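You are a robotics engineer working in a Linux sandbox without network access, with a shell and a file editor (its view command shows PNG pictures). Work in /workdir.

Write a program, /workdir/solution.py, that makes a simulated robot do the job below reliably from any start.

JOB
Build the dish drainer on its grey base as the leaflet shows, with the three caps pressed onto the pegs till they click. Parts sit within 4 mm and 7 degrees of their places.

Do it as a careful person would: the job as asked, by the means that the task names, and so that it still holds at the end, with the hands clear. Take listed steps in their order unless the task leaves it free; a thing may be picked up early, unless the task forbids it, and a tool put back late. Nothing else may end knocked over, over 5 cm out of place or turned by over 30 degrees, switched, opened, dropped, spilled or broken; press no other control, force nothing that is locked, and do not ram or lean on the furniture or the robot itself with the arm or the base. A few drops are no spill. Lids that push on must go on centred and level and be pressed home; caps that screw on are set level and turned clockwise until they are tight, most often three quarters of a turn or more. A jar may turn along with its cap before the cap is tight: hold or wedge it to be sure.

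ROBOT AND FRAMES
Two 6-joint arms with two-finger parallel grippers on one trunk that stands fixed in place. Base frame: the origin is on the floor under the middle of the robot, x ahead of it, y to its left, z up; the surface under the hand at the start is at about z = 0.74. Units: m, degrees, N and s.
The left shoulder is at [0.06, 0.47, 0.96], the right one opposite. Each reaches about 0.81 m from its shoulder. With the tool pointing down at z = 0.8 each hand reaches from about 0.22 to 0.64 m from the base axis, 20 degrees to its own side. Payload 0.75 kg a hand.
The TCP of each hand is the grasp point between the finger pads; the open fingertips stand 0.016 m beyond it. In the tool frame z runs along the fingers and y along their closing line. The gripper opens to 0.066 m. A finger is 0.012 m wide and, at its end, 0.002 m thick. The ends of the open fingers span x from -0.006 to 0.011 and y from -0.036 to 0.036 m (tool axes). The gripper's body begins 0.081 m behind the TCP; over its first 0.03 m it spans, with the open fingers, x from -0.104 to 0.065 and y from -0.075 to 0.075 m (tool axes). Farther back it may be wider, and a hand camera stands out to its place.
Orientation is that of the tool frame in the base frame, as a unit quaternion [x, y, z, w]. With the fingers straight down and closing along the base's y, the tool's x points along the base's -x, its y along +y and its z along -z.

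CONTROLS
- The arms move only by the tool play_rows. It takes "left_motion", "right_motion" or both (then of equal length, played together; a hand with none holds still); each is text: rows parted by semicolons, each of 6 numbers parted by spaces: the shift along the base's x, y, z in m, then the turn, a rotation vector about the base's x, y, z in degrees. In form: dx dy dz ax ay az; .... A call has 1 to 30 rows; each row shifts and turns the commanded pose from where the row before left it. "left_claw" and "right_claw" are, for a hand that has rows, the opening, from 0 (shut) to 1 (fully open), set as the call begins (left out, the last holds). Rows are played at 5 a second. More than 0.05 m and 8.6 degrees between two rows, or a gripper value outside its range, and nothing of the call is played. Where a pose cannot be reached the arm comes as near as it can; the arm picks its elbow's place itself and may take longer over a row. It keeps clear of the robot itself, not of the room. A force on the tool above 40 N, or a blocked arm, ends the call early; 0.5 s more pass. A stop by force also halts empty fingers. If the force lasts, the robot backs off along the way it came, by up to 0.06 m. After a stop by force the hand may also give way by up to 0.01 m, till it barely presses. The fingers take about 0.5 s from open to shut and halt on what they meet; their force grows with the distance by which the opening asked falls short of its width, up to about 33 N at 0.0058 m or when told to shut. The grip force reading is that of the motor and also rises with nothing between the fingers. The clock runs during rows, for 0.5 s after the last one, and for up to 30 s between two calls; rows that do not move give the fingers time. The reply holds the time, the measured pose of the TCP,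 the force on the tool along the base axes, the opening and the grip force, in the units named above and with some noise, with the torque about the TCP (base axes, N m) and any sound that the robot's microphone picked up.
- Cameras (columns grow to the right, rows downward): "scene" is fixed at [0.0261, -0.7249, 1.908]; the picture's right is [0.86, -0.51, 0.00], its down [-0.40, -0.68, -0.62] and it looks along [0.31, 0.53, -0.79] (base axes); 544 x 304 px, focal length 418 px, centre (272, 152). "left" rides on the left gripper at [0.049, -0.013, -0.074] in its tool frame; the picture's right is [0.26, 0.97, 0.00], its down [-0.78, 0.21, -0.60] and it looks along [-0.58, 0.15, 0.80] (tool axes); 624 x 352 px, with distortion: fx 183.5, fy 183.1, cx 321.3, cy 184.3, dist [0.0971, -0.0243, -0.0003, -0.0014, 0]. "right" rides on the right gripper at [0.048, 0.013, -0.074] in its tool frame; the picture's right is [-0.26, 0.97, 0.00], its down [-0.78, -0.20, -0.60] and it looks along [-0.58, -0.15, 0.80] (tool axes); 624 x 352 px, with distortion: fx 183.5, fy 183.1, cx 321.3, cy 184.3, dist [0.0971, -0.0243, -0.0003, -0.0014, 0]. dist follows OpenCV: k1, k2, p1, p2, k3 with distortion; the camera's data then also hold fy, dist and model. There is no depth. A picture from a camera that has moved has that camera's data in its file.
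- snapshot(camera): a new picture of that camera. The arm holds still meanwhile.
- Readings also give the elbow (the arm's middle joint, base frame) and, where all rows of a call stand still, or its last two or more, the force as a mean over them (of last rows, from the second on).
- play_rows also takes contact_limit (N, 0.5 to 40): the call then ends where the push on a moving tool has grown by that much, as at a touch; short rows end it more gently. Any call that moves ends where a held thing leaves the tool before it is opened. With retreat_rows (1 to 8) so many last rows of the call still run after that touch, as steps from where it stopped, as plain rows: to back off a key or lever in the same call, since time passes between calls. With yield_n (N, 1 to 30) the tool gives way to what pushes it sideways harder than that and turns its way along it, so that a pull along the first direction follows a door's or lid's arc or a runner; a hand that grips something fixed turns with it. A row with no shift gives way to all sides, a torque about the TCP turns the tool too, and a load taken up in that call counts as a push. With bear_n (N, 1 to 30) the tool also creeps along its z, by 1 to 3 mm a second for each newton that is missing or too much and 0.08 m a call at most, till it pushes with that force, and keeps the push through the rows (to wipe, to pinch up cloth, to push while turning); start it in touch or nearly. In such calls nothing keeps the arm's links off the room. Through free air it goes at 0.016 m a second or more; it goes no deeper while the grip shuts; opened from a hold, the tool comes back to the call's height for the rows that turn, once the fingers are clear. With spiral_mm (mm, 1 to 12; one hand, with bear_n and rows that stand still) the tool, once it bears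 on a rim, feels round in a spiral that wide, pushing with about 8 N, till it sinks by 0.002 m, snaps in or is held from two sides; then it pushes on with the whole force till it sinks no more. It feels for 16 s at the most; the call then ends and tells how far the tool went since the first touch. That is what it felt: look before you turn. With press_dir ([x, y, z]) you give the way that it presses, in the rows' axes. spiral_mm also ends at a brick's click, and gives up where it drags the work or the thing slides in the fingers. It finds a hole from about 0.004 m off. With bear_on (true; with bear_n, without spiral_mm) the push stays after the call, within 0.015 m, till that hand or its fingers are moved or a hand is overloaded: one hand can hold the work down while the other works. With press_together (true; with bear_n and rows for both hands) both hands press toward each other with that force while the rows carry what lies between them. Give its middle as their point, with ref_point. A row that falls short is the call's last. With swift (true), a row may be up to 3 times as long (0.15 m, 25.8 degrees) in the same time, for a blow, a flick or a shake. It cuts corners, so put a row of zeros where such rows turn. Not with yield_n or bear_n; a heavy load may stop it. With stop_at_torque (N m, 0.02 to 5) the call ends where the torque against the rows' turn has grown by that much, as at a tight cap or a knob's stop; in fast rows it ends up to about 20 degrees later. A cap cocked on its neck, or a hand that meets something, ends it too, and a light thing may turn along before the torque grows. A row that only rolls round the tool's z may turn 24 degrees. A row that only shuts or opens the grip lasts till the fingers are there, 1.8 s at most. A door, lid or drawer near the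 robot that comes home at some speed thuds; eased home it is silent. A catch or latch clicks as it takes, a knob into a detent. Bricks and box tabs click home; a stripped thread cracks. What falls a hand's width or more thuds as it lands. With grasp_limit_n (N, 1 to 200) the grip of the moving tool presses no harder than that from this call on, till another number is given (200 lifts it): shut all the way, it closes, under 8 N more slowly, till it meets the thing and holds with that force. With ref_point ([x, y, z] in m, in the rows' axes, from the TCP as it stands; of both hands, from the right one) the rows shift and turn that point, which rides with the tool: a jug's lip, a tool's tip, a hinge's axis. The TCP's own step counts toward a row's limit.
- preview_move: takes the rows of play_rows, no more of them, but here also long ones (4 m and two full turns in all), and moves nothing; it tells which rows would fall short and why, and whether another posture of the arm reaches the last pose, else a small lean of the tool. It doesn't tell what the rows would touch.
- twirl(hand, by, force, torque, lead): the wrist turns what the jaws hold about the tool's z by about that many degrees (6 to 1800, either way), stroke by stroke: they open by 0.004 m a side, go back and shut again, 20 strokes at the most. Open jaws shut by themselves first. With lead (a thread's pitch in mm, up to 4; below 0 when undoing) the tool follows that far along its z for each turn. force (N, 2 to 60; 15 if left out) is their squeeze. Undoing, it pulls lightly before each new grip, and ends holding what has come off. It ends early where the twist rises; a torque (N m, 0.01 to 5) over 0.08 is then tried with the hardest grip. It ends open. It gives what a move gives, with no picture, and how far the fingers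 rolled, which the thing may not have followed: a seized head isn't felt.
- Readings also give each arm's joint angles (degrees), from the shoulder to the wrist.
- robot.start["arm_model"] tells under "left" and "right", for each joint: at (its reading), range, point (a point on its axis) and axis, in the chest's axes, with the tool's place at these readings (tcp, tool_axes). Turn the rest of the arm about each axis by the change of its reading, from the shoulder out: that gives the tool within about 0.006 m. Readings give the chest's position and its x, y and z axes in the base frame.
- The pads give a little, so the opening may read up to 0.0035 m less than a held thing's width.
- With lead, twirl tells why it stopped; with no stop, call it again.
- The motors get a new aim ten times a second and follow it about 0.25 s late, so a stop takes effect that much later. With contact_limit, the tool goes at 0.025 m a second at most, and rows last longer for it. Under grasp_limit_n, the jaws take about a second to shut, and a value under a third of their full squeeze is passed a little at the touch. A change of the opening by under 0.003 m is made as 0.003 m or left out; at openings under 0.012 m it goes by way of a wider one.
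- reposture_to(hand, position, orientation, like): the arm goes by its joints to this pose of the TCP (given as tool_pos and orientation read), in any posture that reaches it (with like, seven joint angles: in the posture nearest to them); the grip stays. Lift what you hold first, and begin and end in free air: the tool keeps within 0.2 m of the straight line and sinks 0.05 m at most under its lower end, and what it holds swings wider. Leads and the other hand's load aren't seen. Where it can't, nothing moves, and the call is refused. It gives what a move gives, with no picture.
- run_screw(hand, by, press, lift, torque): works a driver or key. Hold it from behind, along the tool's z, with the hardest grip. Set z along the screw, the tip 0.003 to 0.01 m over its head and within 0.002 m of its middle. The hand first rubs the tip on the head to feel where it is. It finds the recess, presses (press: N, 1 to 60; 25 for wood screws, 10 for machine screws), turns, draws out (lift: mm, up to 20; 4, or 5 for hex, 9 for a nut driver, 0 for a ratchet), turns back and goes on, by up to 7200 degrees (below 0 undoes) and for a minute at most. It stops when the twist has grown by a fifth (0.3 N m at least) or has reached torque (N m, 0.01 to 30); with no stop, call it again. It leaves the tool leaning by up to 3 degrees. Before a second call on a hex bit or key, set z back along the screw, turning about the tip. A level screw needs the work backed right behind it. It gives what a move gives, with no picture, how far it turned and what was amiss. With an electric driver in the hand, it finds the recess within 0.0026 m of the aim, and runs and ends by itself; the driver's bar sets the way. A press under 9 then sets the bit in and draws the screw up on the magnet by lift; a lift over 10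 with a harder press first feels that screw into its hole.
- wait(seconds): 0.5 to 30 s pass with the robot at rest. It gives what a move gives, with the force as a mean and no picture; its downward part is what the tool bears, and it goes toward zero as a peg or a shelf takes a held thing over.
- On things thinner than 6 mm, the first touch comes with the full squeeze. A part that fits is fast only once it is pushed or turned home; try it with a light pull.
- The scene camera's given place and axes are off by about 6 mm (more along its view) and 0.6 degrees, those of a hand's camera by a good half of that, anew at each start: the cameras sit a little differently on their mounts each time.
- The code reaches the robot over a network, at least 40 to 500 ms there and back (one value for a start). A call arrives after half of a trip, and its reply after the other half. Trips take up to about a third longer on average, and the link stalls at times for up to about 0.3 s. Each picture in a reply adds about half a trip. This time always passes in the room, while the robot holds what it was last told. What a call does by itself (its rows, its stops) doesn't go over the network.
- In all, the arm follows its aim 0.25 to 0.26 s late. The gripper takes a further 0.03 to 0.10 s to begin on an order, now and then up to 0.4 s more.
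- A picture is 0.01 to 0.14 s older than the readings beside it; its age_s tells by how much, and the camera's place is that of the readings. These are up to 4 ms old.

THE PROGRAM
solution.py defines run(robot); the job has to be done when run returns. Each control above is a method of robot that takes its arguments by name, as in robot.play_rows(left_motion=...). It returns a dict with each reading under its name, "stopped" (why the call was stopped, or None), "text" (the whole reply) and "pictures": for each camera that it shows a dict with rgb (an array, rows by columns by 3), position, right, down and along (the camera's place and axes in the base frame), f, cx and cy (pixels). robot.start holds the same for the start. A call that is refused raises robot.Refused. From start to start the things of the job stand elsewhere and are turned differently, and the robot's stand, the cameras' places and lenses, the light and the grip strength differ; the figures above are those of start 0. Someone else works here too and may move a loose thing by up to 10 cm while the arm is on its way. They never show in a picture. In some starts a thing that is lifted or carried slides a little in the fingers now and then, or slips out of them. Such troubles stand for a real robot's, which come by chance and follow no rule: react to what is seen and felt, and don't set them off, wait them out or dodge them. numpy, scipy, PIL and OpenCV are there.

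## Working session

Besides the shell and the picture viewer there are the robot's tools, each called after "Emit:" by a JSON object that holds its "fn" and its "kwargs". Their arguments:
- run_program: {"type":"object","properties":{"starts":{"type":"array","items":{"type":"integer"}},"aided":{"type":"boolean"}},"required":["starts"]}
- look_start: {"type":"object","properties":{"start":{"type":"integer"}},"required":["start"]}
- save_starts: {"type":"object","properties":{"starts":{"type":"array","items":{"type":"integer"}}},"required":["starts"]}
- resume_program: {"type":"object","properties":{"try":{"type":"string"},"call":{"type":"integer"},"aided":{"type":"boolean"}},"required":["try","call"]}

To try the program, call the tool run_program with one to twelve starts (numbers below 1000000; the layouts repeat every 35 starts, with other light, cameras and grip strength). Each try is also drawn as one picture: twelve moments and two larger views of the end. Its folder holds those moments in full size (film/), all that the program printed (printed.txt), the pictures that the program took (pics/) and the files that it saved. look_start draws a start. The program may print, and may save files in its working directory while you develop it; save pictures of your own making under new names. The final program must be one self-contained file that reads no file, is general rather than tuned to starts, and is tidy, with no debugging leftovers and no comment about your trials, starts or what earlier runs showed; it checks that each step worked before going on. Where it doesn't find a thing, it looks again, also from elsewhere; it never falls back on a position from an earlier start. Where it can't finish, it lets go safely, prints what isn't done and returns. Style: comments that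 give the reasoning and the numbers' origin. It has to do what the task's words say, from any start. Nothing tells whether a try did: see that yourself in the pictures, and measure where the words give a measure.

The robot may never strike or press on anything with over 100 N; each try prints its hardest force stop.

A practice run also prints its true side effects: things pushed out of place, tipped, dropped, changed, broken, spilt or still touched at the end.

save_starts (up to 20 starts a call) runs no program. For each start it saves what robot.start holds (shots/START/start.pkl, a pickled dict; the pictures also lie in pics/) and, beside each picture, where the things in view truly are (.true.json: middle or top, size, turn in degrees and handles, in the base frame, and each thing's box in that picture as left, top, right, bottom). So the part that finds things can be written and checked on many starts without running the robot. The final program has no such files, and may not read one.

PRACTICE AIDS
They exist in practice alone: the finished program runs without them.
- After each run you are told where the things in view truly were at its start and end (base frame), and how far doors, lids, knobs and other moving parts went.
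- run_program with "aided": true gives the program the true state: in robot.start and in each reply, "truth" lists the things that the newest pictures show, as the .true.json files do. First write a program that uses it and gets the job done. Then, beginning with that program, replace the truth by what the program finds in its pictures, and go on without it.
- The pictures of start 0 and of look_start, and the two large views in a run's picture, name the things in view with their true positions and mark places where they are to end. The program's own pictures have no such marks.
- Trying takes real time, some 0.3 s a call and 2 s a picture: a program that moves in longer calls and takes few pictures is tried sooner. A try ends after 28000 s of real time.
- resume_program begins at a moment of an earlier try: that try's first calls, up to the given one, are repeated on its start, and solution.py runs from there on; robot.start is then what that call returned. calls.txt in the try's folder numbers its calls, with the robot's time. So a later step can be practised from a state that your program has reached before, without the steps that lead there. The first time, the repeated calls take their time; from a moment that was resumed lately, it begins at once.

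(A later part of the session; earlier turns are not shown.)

Emit:
{"fn": "run_program", "kwargs": {"starts": [199,200,201,202,203,204,205,206,207,208,209,210]}}

```text
start 199: the program ran to its end; ended at 1218 s after 923 calls; force stops 0; side effects: none; picture: runs/054_start199/film.png
truly, at the start (base frame, m): drainer base middle [0.539, -0.064, 0.75], turned -88.0 degrees; notched bearer middle [0.485, 0.434, 0.753], turned 66.0 degrees; notched bearer middle [0.592, 0.335, 0.753], turned -100.0 degrees; hoop rail middle [0.553, 0.146, 0.754], turned 1.0 degrees; hoop rail middle [0.525, 0.2, 0.754], turned 4.0 degrees; peg rail middle [0.521, 0.273, 0.761], turned -2.0 degrees; plate hoop middle [0.646, -0.335, 0.794], turned -114.0 degrees; plate hoop middle [0.629, -0.375, 0.794], turned -114.0 degrees; plate hoop middle [0.611, -0.415, 0.794], turned -114.0 degrees; plate hoop middle [0.593, -0.455, 0.794], turned -114.0 degrees; plate hoop middle [0.575, -0.496, 0.794], turned -114.0 degrees; glass peg middle [0.552, -0.317, 0.8], turned -114.0 degrees; glass peg middle [0.526, -0.377, 0.8], turned -114.0 degrees; glass peg middle [0.499, -0.438, 0.8], turned -114.0 degrees; cutlery cup middle [0.367, -0.289, 0.785], turned 68.0 degrees; peg cap middle [0.426, -0.401, 0.749], turned -95.0 degrees
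truly, at the end (base frame, m): drainer base middle [0.447, -0.069, 0.75], turned -89.0 degrees; notched bearer middle [0.445, 0.051, 0.759], turned -88.0 degrees; notched bearer middle [0.451, -0.189, 0.759], turned -88.0 degrees; hoop rail middle [0.448, -0.069, 0.771], turned -89.0 degrees; hoop rail middle [0.372, -0.071, 0.771], turned -89.0 degrees; peg rail middle [0.524, -0.067, 0.778], turned -88.0 degrees; plate hoop middle [0.413, -0.166, 0.817], turned -88.0 degrees; plate hoop middle [0.408, 0.028, 0.817], turned -88.0 degrees; plate hoop middle [0.409, -0.021, 0.817], turned -88.0 degrees; plate hoop middle [0.411, -0.07, 0.817], turned -88.0 degrees; plate hoop middle [0.412, -0.118, 0.817], turned -89.0 degrees; glass peg middle [0.733, -0.015, 0.747], turned -4.0 degrees; glass peg middle [0.525, -0.09, 0.823], turned -133.0 degrees; glass peg middle [0.523, -0.03, 0.823], turned -134.0 degrees; cutlery cup middle [0.367, -0.289, 0.785], turned 68.0 degrees; peg cap middle [0.426, -0.401, 0.749], turned -95.0 degrees
Trouble: the cap does not get over its place
Giving up: not found: peg. Not in place: peg, cap, cap, cup.
923 no truth calls 923 t 1217.6 cpu 169

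start 200: the program ran to its end; ended at 1553 s after 1020 calls; force stops 0; side effects: none; picture: runs/054_start200/film.png
truly, at the start (base frame, m): drainer base middle [0.559, 0.135, 0.75], turned -86.0 degrees; notched bearer middle [0.486, 0.505, 0.753], turned -85.0 degrees; notched bearer middle [0.534, 0.618, 0.753], turned -111.0 degrees; hoop rail middle [0.538, 0.342, 0.754], turned -2.0 degrees; hoop rail middle [0.566, 0.391, 0.754], turned -2.0 degrees; peg rail middle [0.626, 0.443, 0.761], turned 0.0 degrees; plate hoop middle [0.614, -0.09, 0.794], turned -89.0 degrees; plate hoop middle [0.615, -0.134, 0.794], turned -89.0 degrees; plate hoop middle [0.616, -0.178, 0.794], turned -89.0 degrees; plate hoop middle [0.617, -0.222, 0.794], turned -89.0 degrees; plate hoop middle [0.618, -0.266, 0.794], turned -89.0 degrees; glass peg middle [0.521, -0.114, 0.8], turned -89.0 degrees; glass peg middle [0.523, -0.18, 0.8], turned -89.0 degrees; glass peg middle [0.525, -0.246, 0.8], turned -89.0 degrees; cutlery cup middle [0.448, -0.352, 0.785], turned 79.0 degrees; peg cap middle [0.379, 0.184, 0.749], turned -4.0 degrees
truly, at the end (base frame, m): drainer base middle [0.451, 0.113, 0.75], turned -85.0 degrees; notched bearer middle [0.442, 0.233, 0.759], turned -85.0 degrees; notched bearer middle [0.461, -0.006, 0.759], turned -85.0 degrees; hoop rail middle [0.376, 0.107, 0.771], turned -85.0 degrees; hoop rail middle [0.452, 0.114, 0.771], turned -85.0 degrees; peg rail middle [0.527, 0.12, 0.778], turned -85.0 degrees; plate hoop middle [0.422, 0.015, 0.817], turned -85.0 degrees; plate hoop middle [0.418, 0.062, 0.817], turned -85.0 degrees; plate hoop middle [0.415, 0.108, 0.817], turned -85.0 degrees; plate hoop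 middle [0.41, 0.158, 0.817], turned -85.0 degrees; plate hoop middle [0.406, 0.208, 0.817], turned -85.0 degrees; glass peg middle [0.524, 0.156, 0.823], turned -7.0 degrees; glass peg middle [0.519, 0.216, 0.823], turned -57.0 degrees; glass peg middle [0.53, 0.097, 0.823], turned -70.0 degrees; cutlery cup middle [0.536, 0.013, 0.829], turned 38.0 degrees; peg cap middle [0.519, 0.216, 0.875], turned -48.0 degrees
Trouble: the cap is not where it was
The drainer is built.
1020 no truth calls 1020 t 1552.8 cpu 207

start 201: the program ran to its end; ended at 1201 s after 933 calls; force stops 0; side effects: none; picture: runs/054_start201/film.png
truly, at the start (base frame, m): drainer base middle [0.417, 0.069, 0.75], turned -4.0 degrees; notched bearer middle [0.483, 0.249, 0.753], turned -90.0 degrees; notched bearer middle [0.42, 0.588, 0.753], turned -128.0 degrees; hoop rail middle [0.416, 0.295, 0.754], turned 1.0 degrees; hoop rail middle [0.425, 0.35, 0.754], turned -2.0 degrees; peg rail middle [0.448, 0.398, 0.761], turned -1.0 degrees; plate hoop middle [0.512, -0.131, 0.794], turned -91.0 degrees; plate hoop middle [0.511, -0.175, 0.794], turned -91.0 degrees; plate hoop middle [0.51, -0.219, 0.794], turned -91.0 degrees; plate hoop middle [0.509, -0.263, 0.794], turned -91.0 degrees; plate hoop middle [0.508, -0.307, 0.794], turned -91.0 degrees; glass peg middle [0.418, -0.151, 0.8], turned -91.0 degrees; glass peg middle [0.417, -0.217, 0.8], turned -91.0 degrees; glass peg middle [0.416, -0.283, 0.8], turned -91.0 degrees; cutlery cup middle [0.264, -0.215, 0.785], turned -25.0 degrees; peg cap middle [0.357, -0.097, 0.749], turned 123.0 degrees
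truly, at the end (base frame, m): drainer base middle [0.395, 0.042, 0.75], turned -5.0 degrees; notched bearer middle [0.276, 0.053, 0.759], turned 175.0 degrees; notched bearer middle [0.515, 0.031, 0.759], turned -5.0 degrees; hoop rail middle [0.396, 0.042, 0.771], turned -5.0 degrees; hoop rail middle [0.403, 0.118, 0.771], turned -5.0 degrees; peg rail middle [0.389, -0.033, 0.778], turned 175.0 degrees; plate hoop middle [0.447, 0.076, 0.817], turned -5.0 degrees; plate hoop middle [0.304, 0.089, 0.817], turned -5.0 degrees; plate hoop middle [0.495, 0.071, 0.817], turned -5.0 degrees; plate hoop middle [0.4, 0.08, 0.817], turned -5.0 degrees; plate hoop middle [0.354, 0.084, 0.817], turned -5.0 degrees; glass peg middle [0.484, -0.042, 0.823], turned -20.0 degrees; glass peg middle [0.365, -0.031, 0.823], turned -124.0 degrees; glass peg middle [0.424, -0.037, 0.823], turned -123.0 degrees; cutlery cup middle [0.281, -0.023, 0.829], turned -45.0 degrees; peg cap middle [0.484, -0.042, 0.875], turned 35.0 degrees
The drainer is built.
933 no truth calls 933 t 1200.3 cpu 182

start 202: the program ran to its end; ended at 1215 s after 871 calls; force stops 0; side effects: none; picture: runs/054_start202/film.png
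truly, at the start (base frame, m): drainer base middle [0.444, 0.142, 0.75], turned -88.0 degrees; notched bearer middle [0.37, 0.647, 0.753], turned 75.0 degrees; notched bearer middle [0.429, 0.583, 0.753], turned -91.0 degrees; hoop rail middle [0.425, 0.34, 0.754], turned 0.0 degrees; hoop rail middle [0.425, 0.416, 0.754], turned 0.0 degrees; peg rail middle [0.495, 0.499, 0.761], turned -175.0 degrees; plate hoop middle [0.477, -0.093, 0.794], turned -94.0 degrees; plate hoop middle [0.474, -0.136, 0.794], turned -94.0 degrees; plate hoop middle [0.471, -0.18, 0.794], turned -94.0 degrees; plate hoop middle [0.469, -0.224, 0.794], turned -94.0 degrees; plate hoop middle [0.466, -0.268, 0.794], turned -94.0 degrees; glass peg middle [0.383, -0.109, 0.8], turned -94.0 degrees; glass peg middle [0.379, -0.175, 0.8], turned -94.0 degrees; glass peg middle [0.375, -0.241, 0.8], turned -94.0 degrees; cutlery cup middle [0.351, -0.372, 0.785], turned 88.0 degrees; peg cap middle [0.266, 0.042, 0.749], turned -87.0 degrees
truly, at the end (base frame, m): drainer base middle [0.377, 0.1, 0.75], turned -86.0 degrees; notched bearer middle [0.37, 0.219, 0.759], turned 94.0 degrees; notched bearer middle [0.385, -0.02, 0.759], turned 94.0 degrees; hoop rail middle [0.302, 0.095, 0.771], turned -86.0 degrees; hoop rail middle [0.378, 0.099, 0.771], turned -86.0 degrees; peg rail middle [0.454, 0.104, 0.778], turned -86.0 degrees; plate hoop middle [0.334, 0.193, 0.817], turned -86.0 degrees; plate hoop middle [0.343, 0.049, 0.817], turned -86.0 degrees; plate hoop middle [0.346, 0.001, 0.817], turned -86.0 degrees; plate hoop middle [0.34, 0.097, 0.817], turned -86.0 degrees; plate hoop middle [0.337, 0.145, 0.817], turned -86.0 degrees; glass peg middle [0.452, 0.14, 0.823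], turned -147.0 degrees; glass peg middle [0.447, 0.2, 0.823], turned -133.0 degrees; glass peg middle [0.455, 0.08, 0.823], turned -161.0 degrees; cutlery cup middle [0.46, -0.004, 0.829], turned 46.0 degrees; peg cap middle [0.455, 0.08, 0.875], turned 124.0 degrees
Trouble: the bearer is not where it was
The drainer is built.
871 no truth calls 871 t 1214.8 cpu 165

start 203: the program ran to its end; ended at 1115 s after 729 calls; force stops 0; side effects: none; picture: runs/054_start203/film.png
truly, at the start (base frame, m): drainer base middle [0.414, -0.009, 0.75], turned -6.0 degrees; notched bearer middle [0.447, 0.517, 0.753], turned 103.0 degrees; notched bearer middle [0.32, 0.412, 0.753], turned 79.0 degrees; hoop rail middle [0.444, 0.168, 0.754], turned -4.0 degrees; hoop rail middle [0.407, 0.234, 0.754], turned 5.0 degrees; peg rail middle [0.476, 0.319, 0.761], turned 7.0 degrees; plate hoop middle [0.563, -0.224, 0.794], turned -100.0 degrees; plate hoop middle [0.555, -0.267, 0.794], turned -100.0 degrees; plate hoop middle [0.548, -0.31, 0.794], turned -100.0 degrees; plate hoop middle [0.54, -0.353, 0.794], turned -100.0 degrees; plate hoop middle [0.532, -0.397, 0.794], turned -100.0 degrees; glass peg middle [0.468, -0.229, 0.8], turned -100.0 degrees; glass peg middle [0.456, -0.294, 0.8], turned -100.0 degrees; glass peg middle [0.445, -0.359, 0.8], turned -100.0 degrees; cutlery cup middle [0.312, -0.366, 0.785], turned -32.0 degrees; peg cap middle [0.278, -0.227, 0.749], turned 164.0 degrees
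truly, at the end (base frame, m): drainer base middle [0.395, -0.034, 0.75], turned -6.0 degrees; notched bearer middle [0.515, -0.045, 0.759], turned -6.0 degrees; notched bearer middle [0.276, -0.022, 0.759], turned -6.0 degrees; hoop rail middle [0.396, -0.033, 0.771], turned -5.0 degrees; hoop rail middle [0.403, 0.042, 0.771], turned -5.0 degrees; peg rail middle [0.389, -0.109, 0.778], turned 174.0 degrees; plate hoop middle [0.302, 0.014, 0.817], turned -5.0 degrees; plate hoop middle [0.352, 0.009, 0.817], turned -5.0 degrees; plate hoop middle [0.448, 0.0, 0.817], turned -5.0 degrees; plate hoop middle [0.402, 0.004, 0.817], turned -5.0 degrees; plate hoop middle [0.495, -0.005, 0.817], turned -5.0 degrees; glass peg middle [0.484, -0.119, 0.823], turned -156.0 degrees; glass peg middle [0.365, -0.107, 0.823], turned -141.0 degrees; glass peg middle [0.424, -0.112, 0.823], turned -111.0 degrees; cutlery cup middle [0.282, -0.098, 0.829], turned 173.0 degrees; peg cap middle [0.424, -0.112, 0.875], turned 68.0 degrees
Trouble: the bearer is not where it was
The drainer is built.
729 no truth calls 729 t 1114.3 cpu 134

start 204: the program ran to its end; ended at 1219 s after 934 calls; force stops 0; side effects: none; picture: runs/054_start204/film.png
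truly, at the start (base frame, m): drainer base middle [0.429, 0.061, 0.75], turned 89.0 degrees; notched bearer middle [0.356, 0.584, 0.753], turned -85.0 degrees; notched bearer middle [0.367, 0.515, 0.753], turned -83.0 degrees; hoop rail middle [0.417, 0.303, 0.754], turned -2.0 degrees; hoop rail middle [0.409, 0.359, 0.754], turned -1.0 degrees; peg rail middle [0.437, 0.448, 0.761], turned -4.0 degrees; plate hoop middle [0.535, -0.179, 0.794], turned -92.0 degrees; plate hoop middle [0.534, -0.223, 0.794], turned -92.0 degrees; plate hoop middle [0.532, -0.267, 0.794], turned -92.0 degrees; plate hoop middle [0.53, -0.311, 0.794], turned -92.0 degrees; plate hoop middle [0.528, -0.355, 0.794], turned -92.0 degrees; glass peg middle [0.442, -0.198, 0.8], turned -92.0 degrees; glass peg middle [0.439, -0.264, 0.8], turned -92.0 degrees; glass peg middle [0.436, -0.33, 0.8], turned -92.0 degrees; cutlery cup middle [0.339, -0.377, 0.785], turned 9.0 degrees; peg cap middle [0.358, -0.216, 0.749], turned -19.0 degrees
truly, at the end (base frame, m): drainer base middle [0.391, 0.042, 0.75], turned 90.0 degrees; notched bearer middle [0.392, -0.078, 0.759], turned 90.0 degrees; notched bearer middle [0.39, 0.162, 0.759], turned -90.0 degrees; hoop rail middle [0.391, 0.043, 0.771], turned -90.0 degrees; hoop rail middle [0.315, 0.042, 0.771], turned -90.0 degrees; peg rail middle [0.467, 0.043, 0.778], turned -89.0 degrees; plate hoop middle [0.353, 0.042, 0.817], turned -89.0 degrees; plate hoop middle [0.354, -0.006, 0.817], turned -89.0 degrees; plate hoop middle [0.354, -0.054, 0.817], turned -89.0 degrees; plate hoop middle [0.353, 0.092, 0.817], turned -89.0 degrees; plate hoop middle [0.353, 0.138, 0.817], turned -89.0 degrees; glass peg middle [0.466, 0.139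, 0.823], turned 28.0 degrees; glass peg middle [0.467, 0.079, 0.823], turned 15.0 degrees; glass peg middle [0.468, 0.019, 0.823], turned 1.0 degrees; cutlery cup middle [0.468, -0.065, 0.829], turned 113.0 degrees; peg cap middle [0.467, 0.079, 0.875], turned -148.0 degrees
Trouble: out of reach
Trouble: out of reach
The drainer is built.
934 no truth calls 934 t 1218.8 cpu 180

start 205: the program ran to its end; ended at 1469 s after 966 calls; force stops 0; side effects: none; picture: runs/054_start205/film.png
truly, at the start (base frame, m): drainer base middle [0.543, 0.126, 0.75], turned -84.0 degrees; notched bearer middle [0.491, 0.503, 0.753], turned 90.0 degrees; notched bearer middle [0.643, 0.563, 0.753], turned 79.0 degrees; hoop rail middle [0.513, 0.335, 0.754], turned -2.0 degrees; hoop rail middle [0.493, 0.407, 0.754], turned -1.0 degrees; peg rail middle [0.525, 0.45, 0.761], turned 0.0 degrees; plate hoop middle [0.65, -0.286, 0.794], turned -91.0 degrees; glass peg middle [0.559, -0.13, 0.8], turned -91.0 degrees; glass peg middle [0.558, -0.196, 0.8], turned -91.0 degrees; glass peg middle [0.557, -0.262, 0.8], turned -91.0 degrees; cutlery cup middle [0.441, -0.405, 0.785], turned 150.0 degrees; peg cap middle [0.373, 0.176, 0.749], turned 127.0 degrees; peg cap middle [0.382, 0.023, 0.749], turned -4.0 degrees; peg cap middle [0.416, -0.24, 0.749], turned 166.0 degrees; plate rest middle [0.64, -0.855, 0.747], turned -90.0 degrees
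truly, at the end (base frame, m): drainer base middle [0.451, 0.104, 0.75], turned -84.0 degrees; notched bearer middle [0.438, 0.223, 0.759], turned 96.0 degrees; notched bearer middle [0.464, -0.016, 0.759], turned 96.0 degrees; hoop rail middle [0.451, 0.103, 0.771], turned -84.0 degrees; hoop rail middle [0.376, 0.095, 0.771], turned -84.0 degrees; peg rail middle [0.527, 0.112, 0.778], turned -84.0 degrees; plate hoop middle [0.424, 0.004, 0.817], turned -84.0 degrees; plate hoop middle [0.419, 0.052, 0.817], turned -84.0 degrees; plate hoop middle [0.413, 0.099, 0.817], turned -84.0 degrees; plate hoop middle [0.403, 0.193, 0.817], turned -84.0 degrees; plate hoop middle [0.408, 0.149, 0.817], turned -84.0 degrees; glass peg middle [0.53, 0.088, 0.823], turned -23.0 degrees; glass peg middle [0.523, 0.148, 0.823], turned -129.0 degrees; glass peg middle [0.516, 0.208, 0.823], turned -128.0 degrees; cutlery cup middle [0.539, 0.005, 0.829], turned -101.0 degrees; peg cap middle [0.523, 0.148, 0.875], turned -65.0 degrees
Trouble: the bearer is not where it was
The drainer is built.
966 no truth calls 966 t 1467.9 cpu 187

start 206: the program ran to its end; ended at 1153 s after 973 calls; force stops 0; side effects: none; picture: runs/054_start206/film.png
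truly, at the start (base frame, m): drainer base middle [0.528, -0.016, 0.75], turned 89.0 degrees; notched bearer middle [0.46, 0.351, 0.753], turned -91.0 degrees; notched bearer middle [0.668, 0.481, 0.753], turned -154.0 degrees; hoop rail middle [0.503, 0.196, 0.754], turned 4.0 degrees; hoop rail middle [0.529, 0.246, 0.754], turned 0.0 degrees; peg rail middle [0.51, 0.309, 0.761], turned 1.0 degrees; plate hoop middle [0.61, -0.247, 0.794], turned -90.0 degrees; plate hoop middle [0.61, -0.291, 0.794], turned -90.0 degrees; plate hoop middle [0.61, -0.335, 0.794], turned -90.0 degrees; plate hoop middle [0.61, -0.379, 0.794], turned -90.0 degrees; plate hoop middle [0.61, -0.423, 0.794], turned -90.0 degrees; glass peg middle [0.517, -0.269, 0.8], turned -90.0 degrees; glass peg middle [0.517, -0.335, 0.8], turned -90.0 degrees; glass peg middle [0.517, -0.401, 0.8], turned -90.0 degrees; cutlery cup middle [0.582, -0.508, 0.785], turned 170.0 degrees; peg cap middle [0.361, -0.344, 0.749], turned 59.0 degrees
truly, at the end (base frame, m): drainer base middle [0.43, -0.041, 0.75], turned 92.0 degrees; notched bearer middle [0.434, -0.161, 0.759], turned 92.0 degrees; notched bearer middle [0.426, 0.079, 0.759], turned -88.0 degrees; hoop rail middle [0.43, -0.041, 0.771], turned -88.0 degrees; hoop rail middle [0.354, -0.043, 0.771], turned -88.0 degrees; peg rail middle [0.506, -0.038, 0.778], turned -88.0 degrees; plate hoop middle [0.394, -0.09, 0.817], turned -88.0 degrees; plate hoop middle [0.396, -0.138, 0.817], turned -89.0 degrees; plate hoop middle [0.392, -0.042, 0.817], turned -89.0 degrees; plate hoop middle [0.391, 0.006, 0.817], turned -88.0 degrees; plate hoop middle [0.389, 0.052, 0.817], turned -88.0 degrees; glass peg middle [0.503, 0.058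, 0.823], turned 29.0 degrees; glass peg middle [0.505, -0.002, 0.823], turned 2.0 degrees; glass peg middle [0.507, -0.062, 0.823], turned 16.0 degrees; cutlery cup middle [0.51, -0.146, 0.829], turned -158.0 degrees; peg cap middle [0.505, -0.002, 0.875], turned -179.0 degrees
Trouble: stopped in row 3 (left hand): the held thing left the tool; the commanded pose is now the measured one
Trouble: the peg rail is not where it was
Trouble: stopped in row 3 (left hand): the held thing left the tool; the commanded pose is now the measured one
Trouble: the peg rail is not where it was
Trouble: the cap is not where it was
The drainer is built.
973 no truth calls 973 t 1152.4 cpu 205

start 207: the program ran to its end; ended at 864 s after 745 calls; force stops 0; side effects: none; picture: runs/054_start207/film.png
truly, at the start (base frame, m): drainer base middle [0.372, 0.12, 0.75], turned -4.0 degrees; notched bearer middle [0.304, 0.472, 0.753], turned -91.0 degrees; notched bearer middle [0.501, 0.551, 0.753], turned -65.0 degrees; hoop rail middle [0.389, 0.287, 0.754], turned 1.0 degrees; hoop rail middle [0.389, 0.343, 0.754], turned 1.0 degrees; peg rail middle [0.385, 0.402, 0.761], turned 1.0 degrees; plate hoop middle [0.375, -0.076, 0.794], turned -68.0 degrees; plate hoop middle [0.391, -0.117, 0.794], turned -68.0 degrees; plate hoop middle [0.407, -0.158, 0.794], turned -68.0 degrees; plate hoop middle [0.423, -0.199, 0.794], turned -68.0 degrees; plate hoop middle [0.44, -0.24, 0.794], turned -68.0 degrees; glass peg middle [0.296, -0.131, 0.8], turned -68.0 degrees; glass peg middle [0.321, -0.193, 0.8], turned -68.0 degrees; glass peg middle [0.345, -0.254, 0.8], turned -68.0 degrees; cutlery cup middle [0.562, -0.376, 0.785], turned -96.0 degrees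; peg cap middle [0.22, -0.099, 0.749], turned -88.0 degrees
truly, at the end (base frame, m): drainer base middle [0.368, 0.105, 0.75], turned -3.0 degrees; notched bearer middle [0.488, 0.1, 0.759], turned -3.0 degrees; notched bearer middle [0.248, 0.111, 0.759], turned 177.0 degrees; hoop rail middle [0.371, 0.181, 0.771], turned -3.0 degrees; hoop rail middle [0.368, 0.105, 0.771], turned -3.0 degrees; peg rail middle [0.365, 0.03, 0.778], turned 177.0 degrees; plate hoop middle [0.467, 0.139, 0.817], turned -2.0 degrees; plate hoop middle [0.417, 0.141, 0.817], turned -2.0 degrees; plate hoop middle [0.37, 0.143, 0.817], turned -2.0 degrees; plate hoop middle [0.322, 0.145, 0.817], turned -2.0 degrees; plate hoop middle [0.272, 0.148, 0.817], turned -2.0 degrees; glass peg middle [0.46, 0.025, 0.823], turned -31.0 degrees; glass peg middle [0.341, 0.031, 0.823], turned -138.0 degrees; glass peg middle [0.4, 0.028, 0.823], turned -123.0 degrees; cutlery cup middle [0.257, 0.035, 0.829], turned -69.0 degrees; peg cap middle [0.341, 0.031, 0.875], turned 105.0 degrees
Trouble: the cap is not where it was
The drainer is built.
745 no truth calls 745 t 864.2 cpu 138

start 208: the program ran to its end; ended at 1631 s after 1229 calls; force stops 0; side effects: none; picture: runs/054_start208/film.png
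truly, at the start (base frame, m): drainer base middle [0.597, 0.039, 0.75], turned -92.0 degrees; notched bearer middle [0.616, 0.404, 0.753], turned -84.0 degrees; notched bearer middle [0.473, 0.527, 0.753], turned -49.0 degrees; hoop rail middle [0.582, 0.242, 0.754], turned 1.0 degrees; hoop rail middle [0.656, 0.291, 0.754], turned -1.0 degrees; peg rail middle [0.603, 0.335, 0.761], turned -1.0 degrees; plate hoop middle [0.605, -0.182, 0.794], turned -85.0 degrees; plate hoop middle [0.609, -0.226, 0.794], turned -85.0 degrees; plate hoop middle [0.612, -0.27, 0.794], turned -85.0 degrees; plate hoop middle [0.616, -0.314, 0.794], turned -85.0 degrees; plate hoop middle [0.62, -0.357, 0.794], turned -85.0 degrees; glass peg middle [0.514, -0.212, 0.8], turned -85.0 degrees; glass peg middle [0.52, -0.278, 0.8], turned -85.0 degrees; glass peg middle [0.525, -0.343, 0.8], turned -85.0 degrees; cutlery cup middle [0.741, -0.362, 0.785], turned 19.0 degrees; peg cap middle [0.45, -0.241, 0.749], turned 134.0 degrees
truly, at the end (base frame, m): drainer base middle [0.48, 0.083, 0.75], turned -92.0 degrees; notched bearer middle [0.476, -0.037, 0.759], turned -92.0 degrees; notched bearer middle [0.485, 0.203, 0.759], turned -92.0 degrees; hoop rail middle [0.481, 0.083, 0.771], turned -92.0 degrees; hoop rail middle [0.405, 0.086, 0.771], turned -92.0 degrees; peg rail middle [0.556, 0.08, 0.778], turned -92.0 degrees; plate hoop middle [0.439, -0.012, 0.817], turned -92.0 degrees; plate hoop middle [0.441, 0.036, 0.817], turned -92.0 degrees; plate hoop middle [0.447, 0.18, 0.817], turned -92.0 degrees; plate hoop middle [0.443, 0.084, 0.817], turned -92.0 degrees; plate hoop middle [0.444, 0.134, 0.817], turned -92.0 degrees; glass peg middle [0.557, 0.116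, 0.823], turned -15.0 degrees; glass peg middle [0.56, 0.175, 0.823], turned -62.0 degrees; glass peg middle [0.556, 0.056, 0.823], turned 26.0 degrees; cutlery cup middle [0.552, -0.028, 0.829], turned 46.0 degrees; peg cap middle [0.56, 0.175, 0.875], turned -19.0 degrees
Trouble: the tray is not where it was
The drainer is built.
1229 no truth calls 1229 t 1630.7 cpu 318

start 209: the program ran to its end; ended at 1142 s after 866 calls; force stops 0; side effects: none; picture: runs/054_start209/film.png
truly, at the start (base frame, m): drainer base middle [0.436, 0.053, 0.75], turned 84.0 degrees; notched bearer middle [0.37, 0.405, 0.753], turned -90.0 degrees; notched bearer middle [0.358, 0.515, 0.753], turned -124.0 degrees; hoop rail middle [0.218, 0.097, 0.754], turned 88.0 degrees; hoop rail middle [0.399, 0.278, 0.754], turned 8.0 degrees; peg rail middle [0.411, 0.36, 0.761], turned -180.0 degrees; plate hoop middle [0.517, -0.235, 0.794], turned -96.0 degrees; plate hoop middle [0.513, -0.279, 0.794], turned -96.0 degrees; plate hoop middle [0.508, -0.323, 0.794], turned -96.0 degrees; plate hoop middle [0.503, -0.367, 0.794], turned -96.0 degrees; plate hoop middle [0.499, -0.41, 0.794], turned -96.0 degrees; glass peg middle [0.422, -0.248, 0.8], turned -96.0 degrees; glass peg middle [0.416, -0.313, 0.8], turned -96.0 degrees; glass peg middle [0.409, -0.379, 0.8], turned -96.0 degrees; cutlery cup middle [0.26, -0.187, 0.785], turned 103.0 degrees; peg cap middle [0.346, -0.166, 0.749], turned 175.0 degrees
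truly, at the end (base frame, m): drainer base middle [0.375, 0.029, 0.75], turned 84.0 degrees; notched bearer middle [0.387, 0.148, 0.759], turned -96.0 degrees; notched bearer middle [0.363, -0.091, 0.759], turned 84.0 degrees; hoop rail middle [0.3, 0.036, 0.771], turned 85.0 degrees; hoop rail middle [0.375, 0.029, 0.771], turned -95.0 degrees; peg rail middle [0.451, 0.021, 0.778], turned -96.0 degrees; plate hoop middle [0.338, 0.034, 0.817], turned -96.0 degrees; plate hoop middle [0.333, -0.014, 0.817], turned -96.0 degrees; plate hoop middle [0.329, -0.064, 0.817], turned -96.0 degrees; plate hoop middle [0.342, 0.08, 0.817], turned -96.0 degrees; plate hoop middle [0.347, 0.128, 0.817], turned -96.0 degrees; glass peg middle [0.46, 0.116, 0.823], turned -170.0 degrees; glass peg middle [0.454, 0.057, 0.823], turned 8.0 degrees; glass peg middle [0.449, -0.003, 0.823], turned -110.0 degrees; cutlery cup middle [0.44, -0.087, 0.829], turned 28.0 degrees; peg cap middle [0.46, 0.116, 0.875], turned 80.0 degrees
The drainer is built.
866 no truth calls 866 t 1142.0 cpu 175

start 210: the program ran to its end; ended at 1394 s after 850 calls; force stops 0; side effects: none; picture: runs/054_start210/film.png
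truly, at the start (base frame, m): drainer base middle [0.516, 0.093, 0.75], turned -89.0 degrees; notched bearer middle [0.489, 0.57, 0.753], turned -70.0 degrees; notched bearer middle [0.39, 0.482, 0.753], turned -82.0 degrees; hoop rail middle [0.45, 0.293, 0.754], turned -1.0 degrees; hoop rail middle [0.498, 0.336, 0.754], turned 0.0 degrees; peg rail middle [0.475, 0.4, 0.761], turned 0.0 degrees; plate hoop middle [0.523, -0.131, 0.794], turned -85.0 degrees; plate hoop middle [0.527, -0.175, 0.794], turned -85.0 degrees; plate hoop middle [0.532, -0.219, 0.794], turned -85.0 degrees; plate hoop middle [0.536, -0.262, 0.794], turned -85.0 degrees; plate hoop middle [0.54, -0.306, 0.794], turned -85.0 degrees; glass peg middle [0.433, -0.161, 0.8], turned -85.0 degrees; glass peg middle [0.439, -0.227, 0.8], turned -85.0 degrees; glass peg middle [0.445, -0.293, 0.8], turned -85.0 degrees; cutlery cup middle [0.356, -0.331, 0.785], turned -171.0 degrees; peg cap middle [0.333, 0.034, 0.749], turned -47.0 degrees
truly, at the end (base frame, m): drainer base middle [0.397, 0.074, 0.75], turned -88.0 degrees; notched bearer middle [0.393, 0.195, 0.759], turned -88.0 degrees; notched bearer middle [0.403, -0.045, 0.759], turned 92.0 degrees; hoop rail middle [0.322, 0.072, 0.771], turned -88.0 degrees; hoop rail middle [0.398, 0.075, 0.771], turned -88.0 degrees; peg rail middle [0.473, 0.078, 0.778], turned -88.0 degrees; plate hoop middle [0.364, -0.022, 0.817], turned -88.0 degrees; plate hoop middle [0.362, 0.027, 0.817], turned -88.0 degrees; plate hoop middle [0.36, 0.074, 0.817], turned -87.0 degrees; plate hoop middle [0.358, 0.121, 0.817], turned -88.0 degrees; plate hoop middle [0.356, 0.169, 0.817], turned -87.0 degrees; glass peg middle [0.469, 0.173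, 0.823], turned -132.0 degrees; glass peg middle [0.472, 0.114, 0.823], turned 32.0 degrees; glass peg middle [0.474, 0.054, 0.823], turned -137.0 degrees; cutlery cup middle [0.478, -0.03, 0.829], turned 133.0 degrees; peg cap middle [0.472, 0.114, 0.875], turned 20.0 degrees
The drainer is built.
850 no truth calls 850 t 1393.0 cpu 152
```

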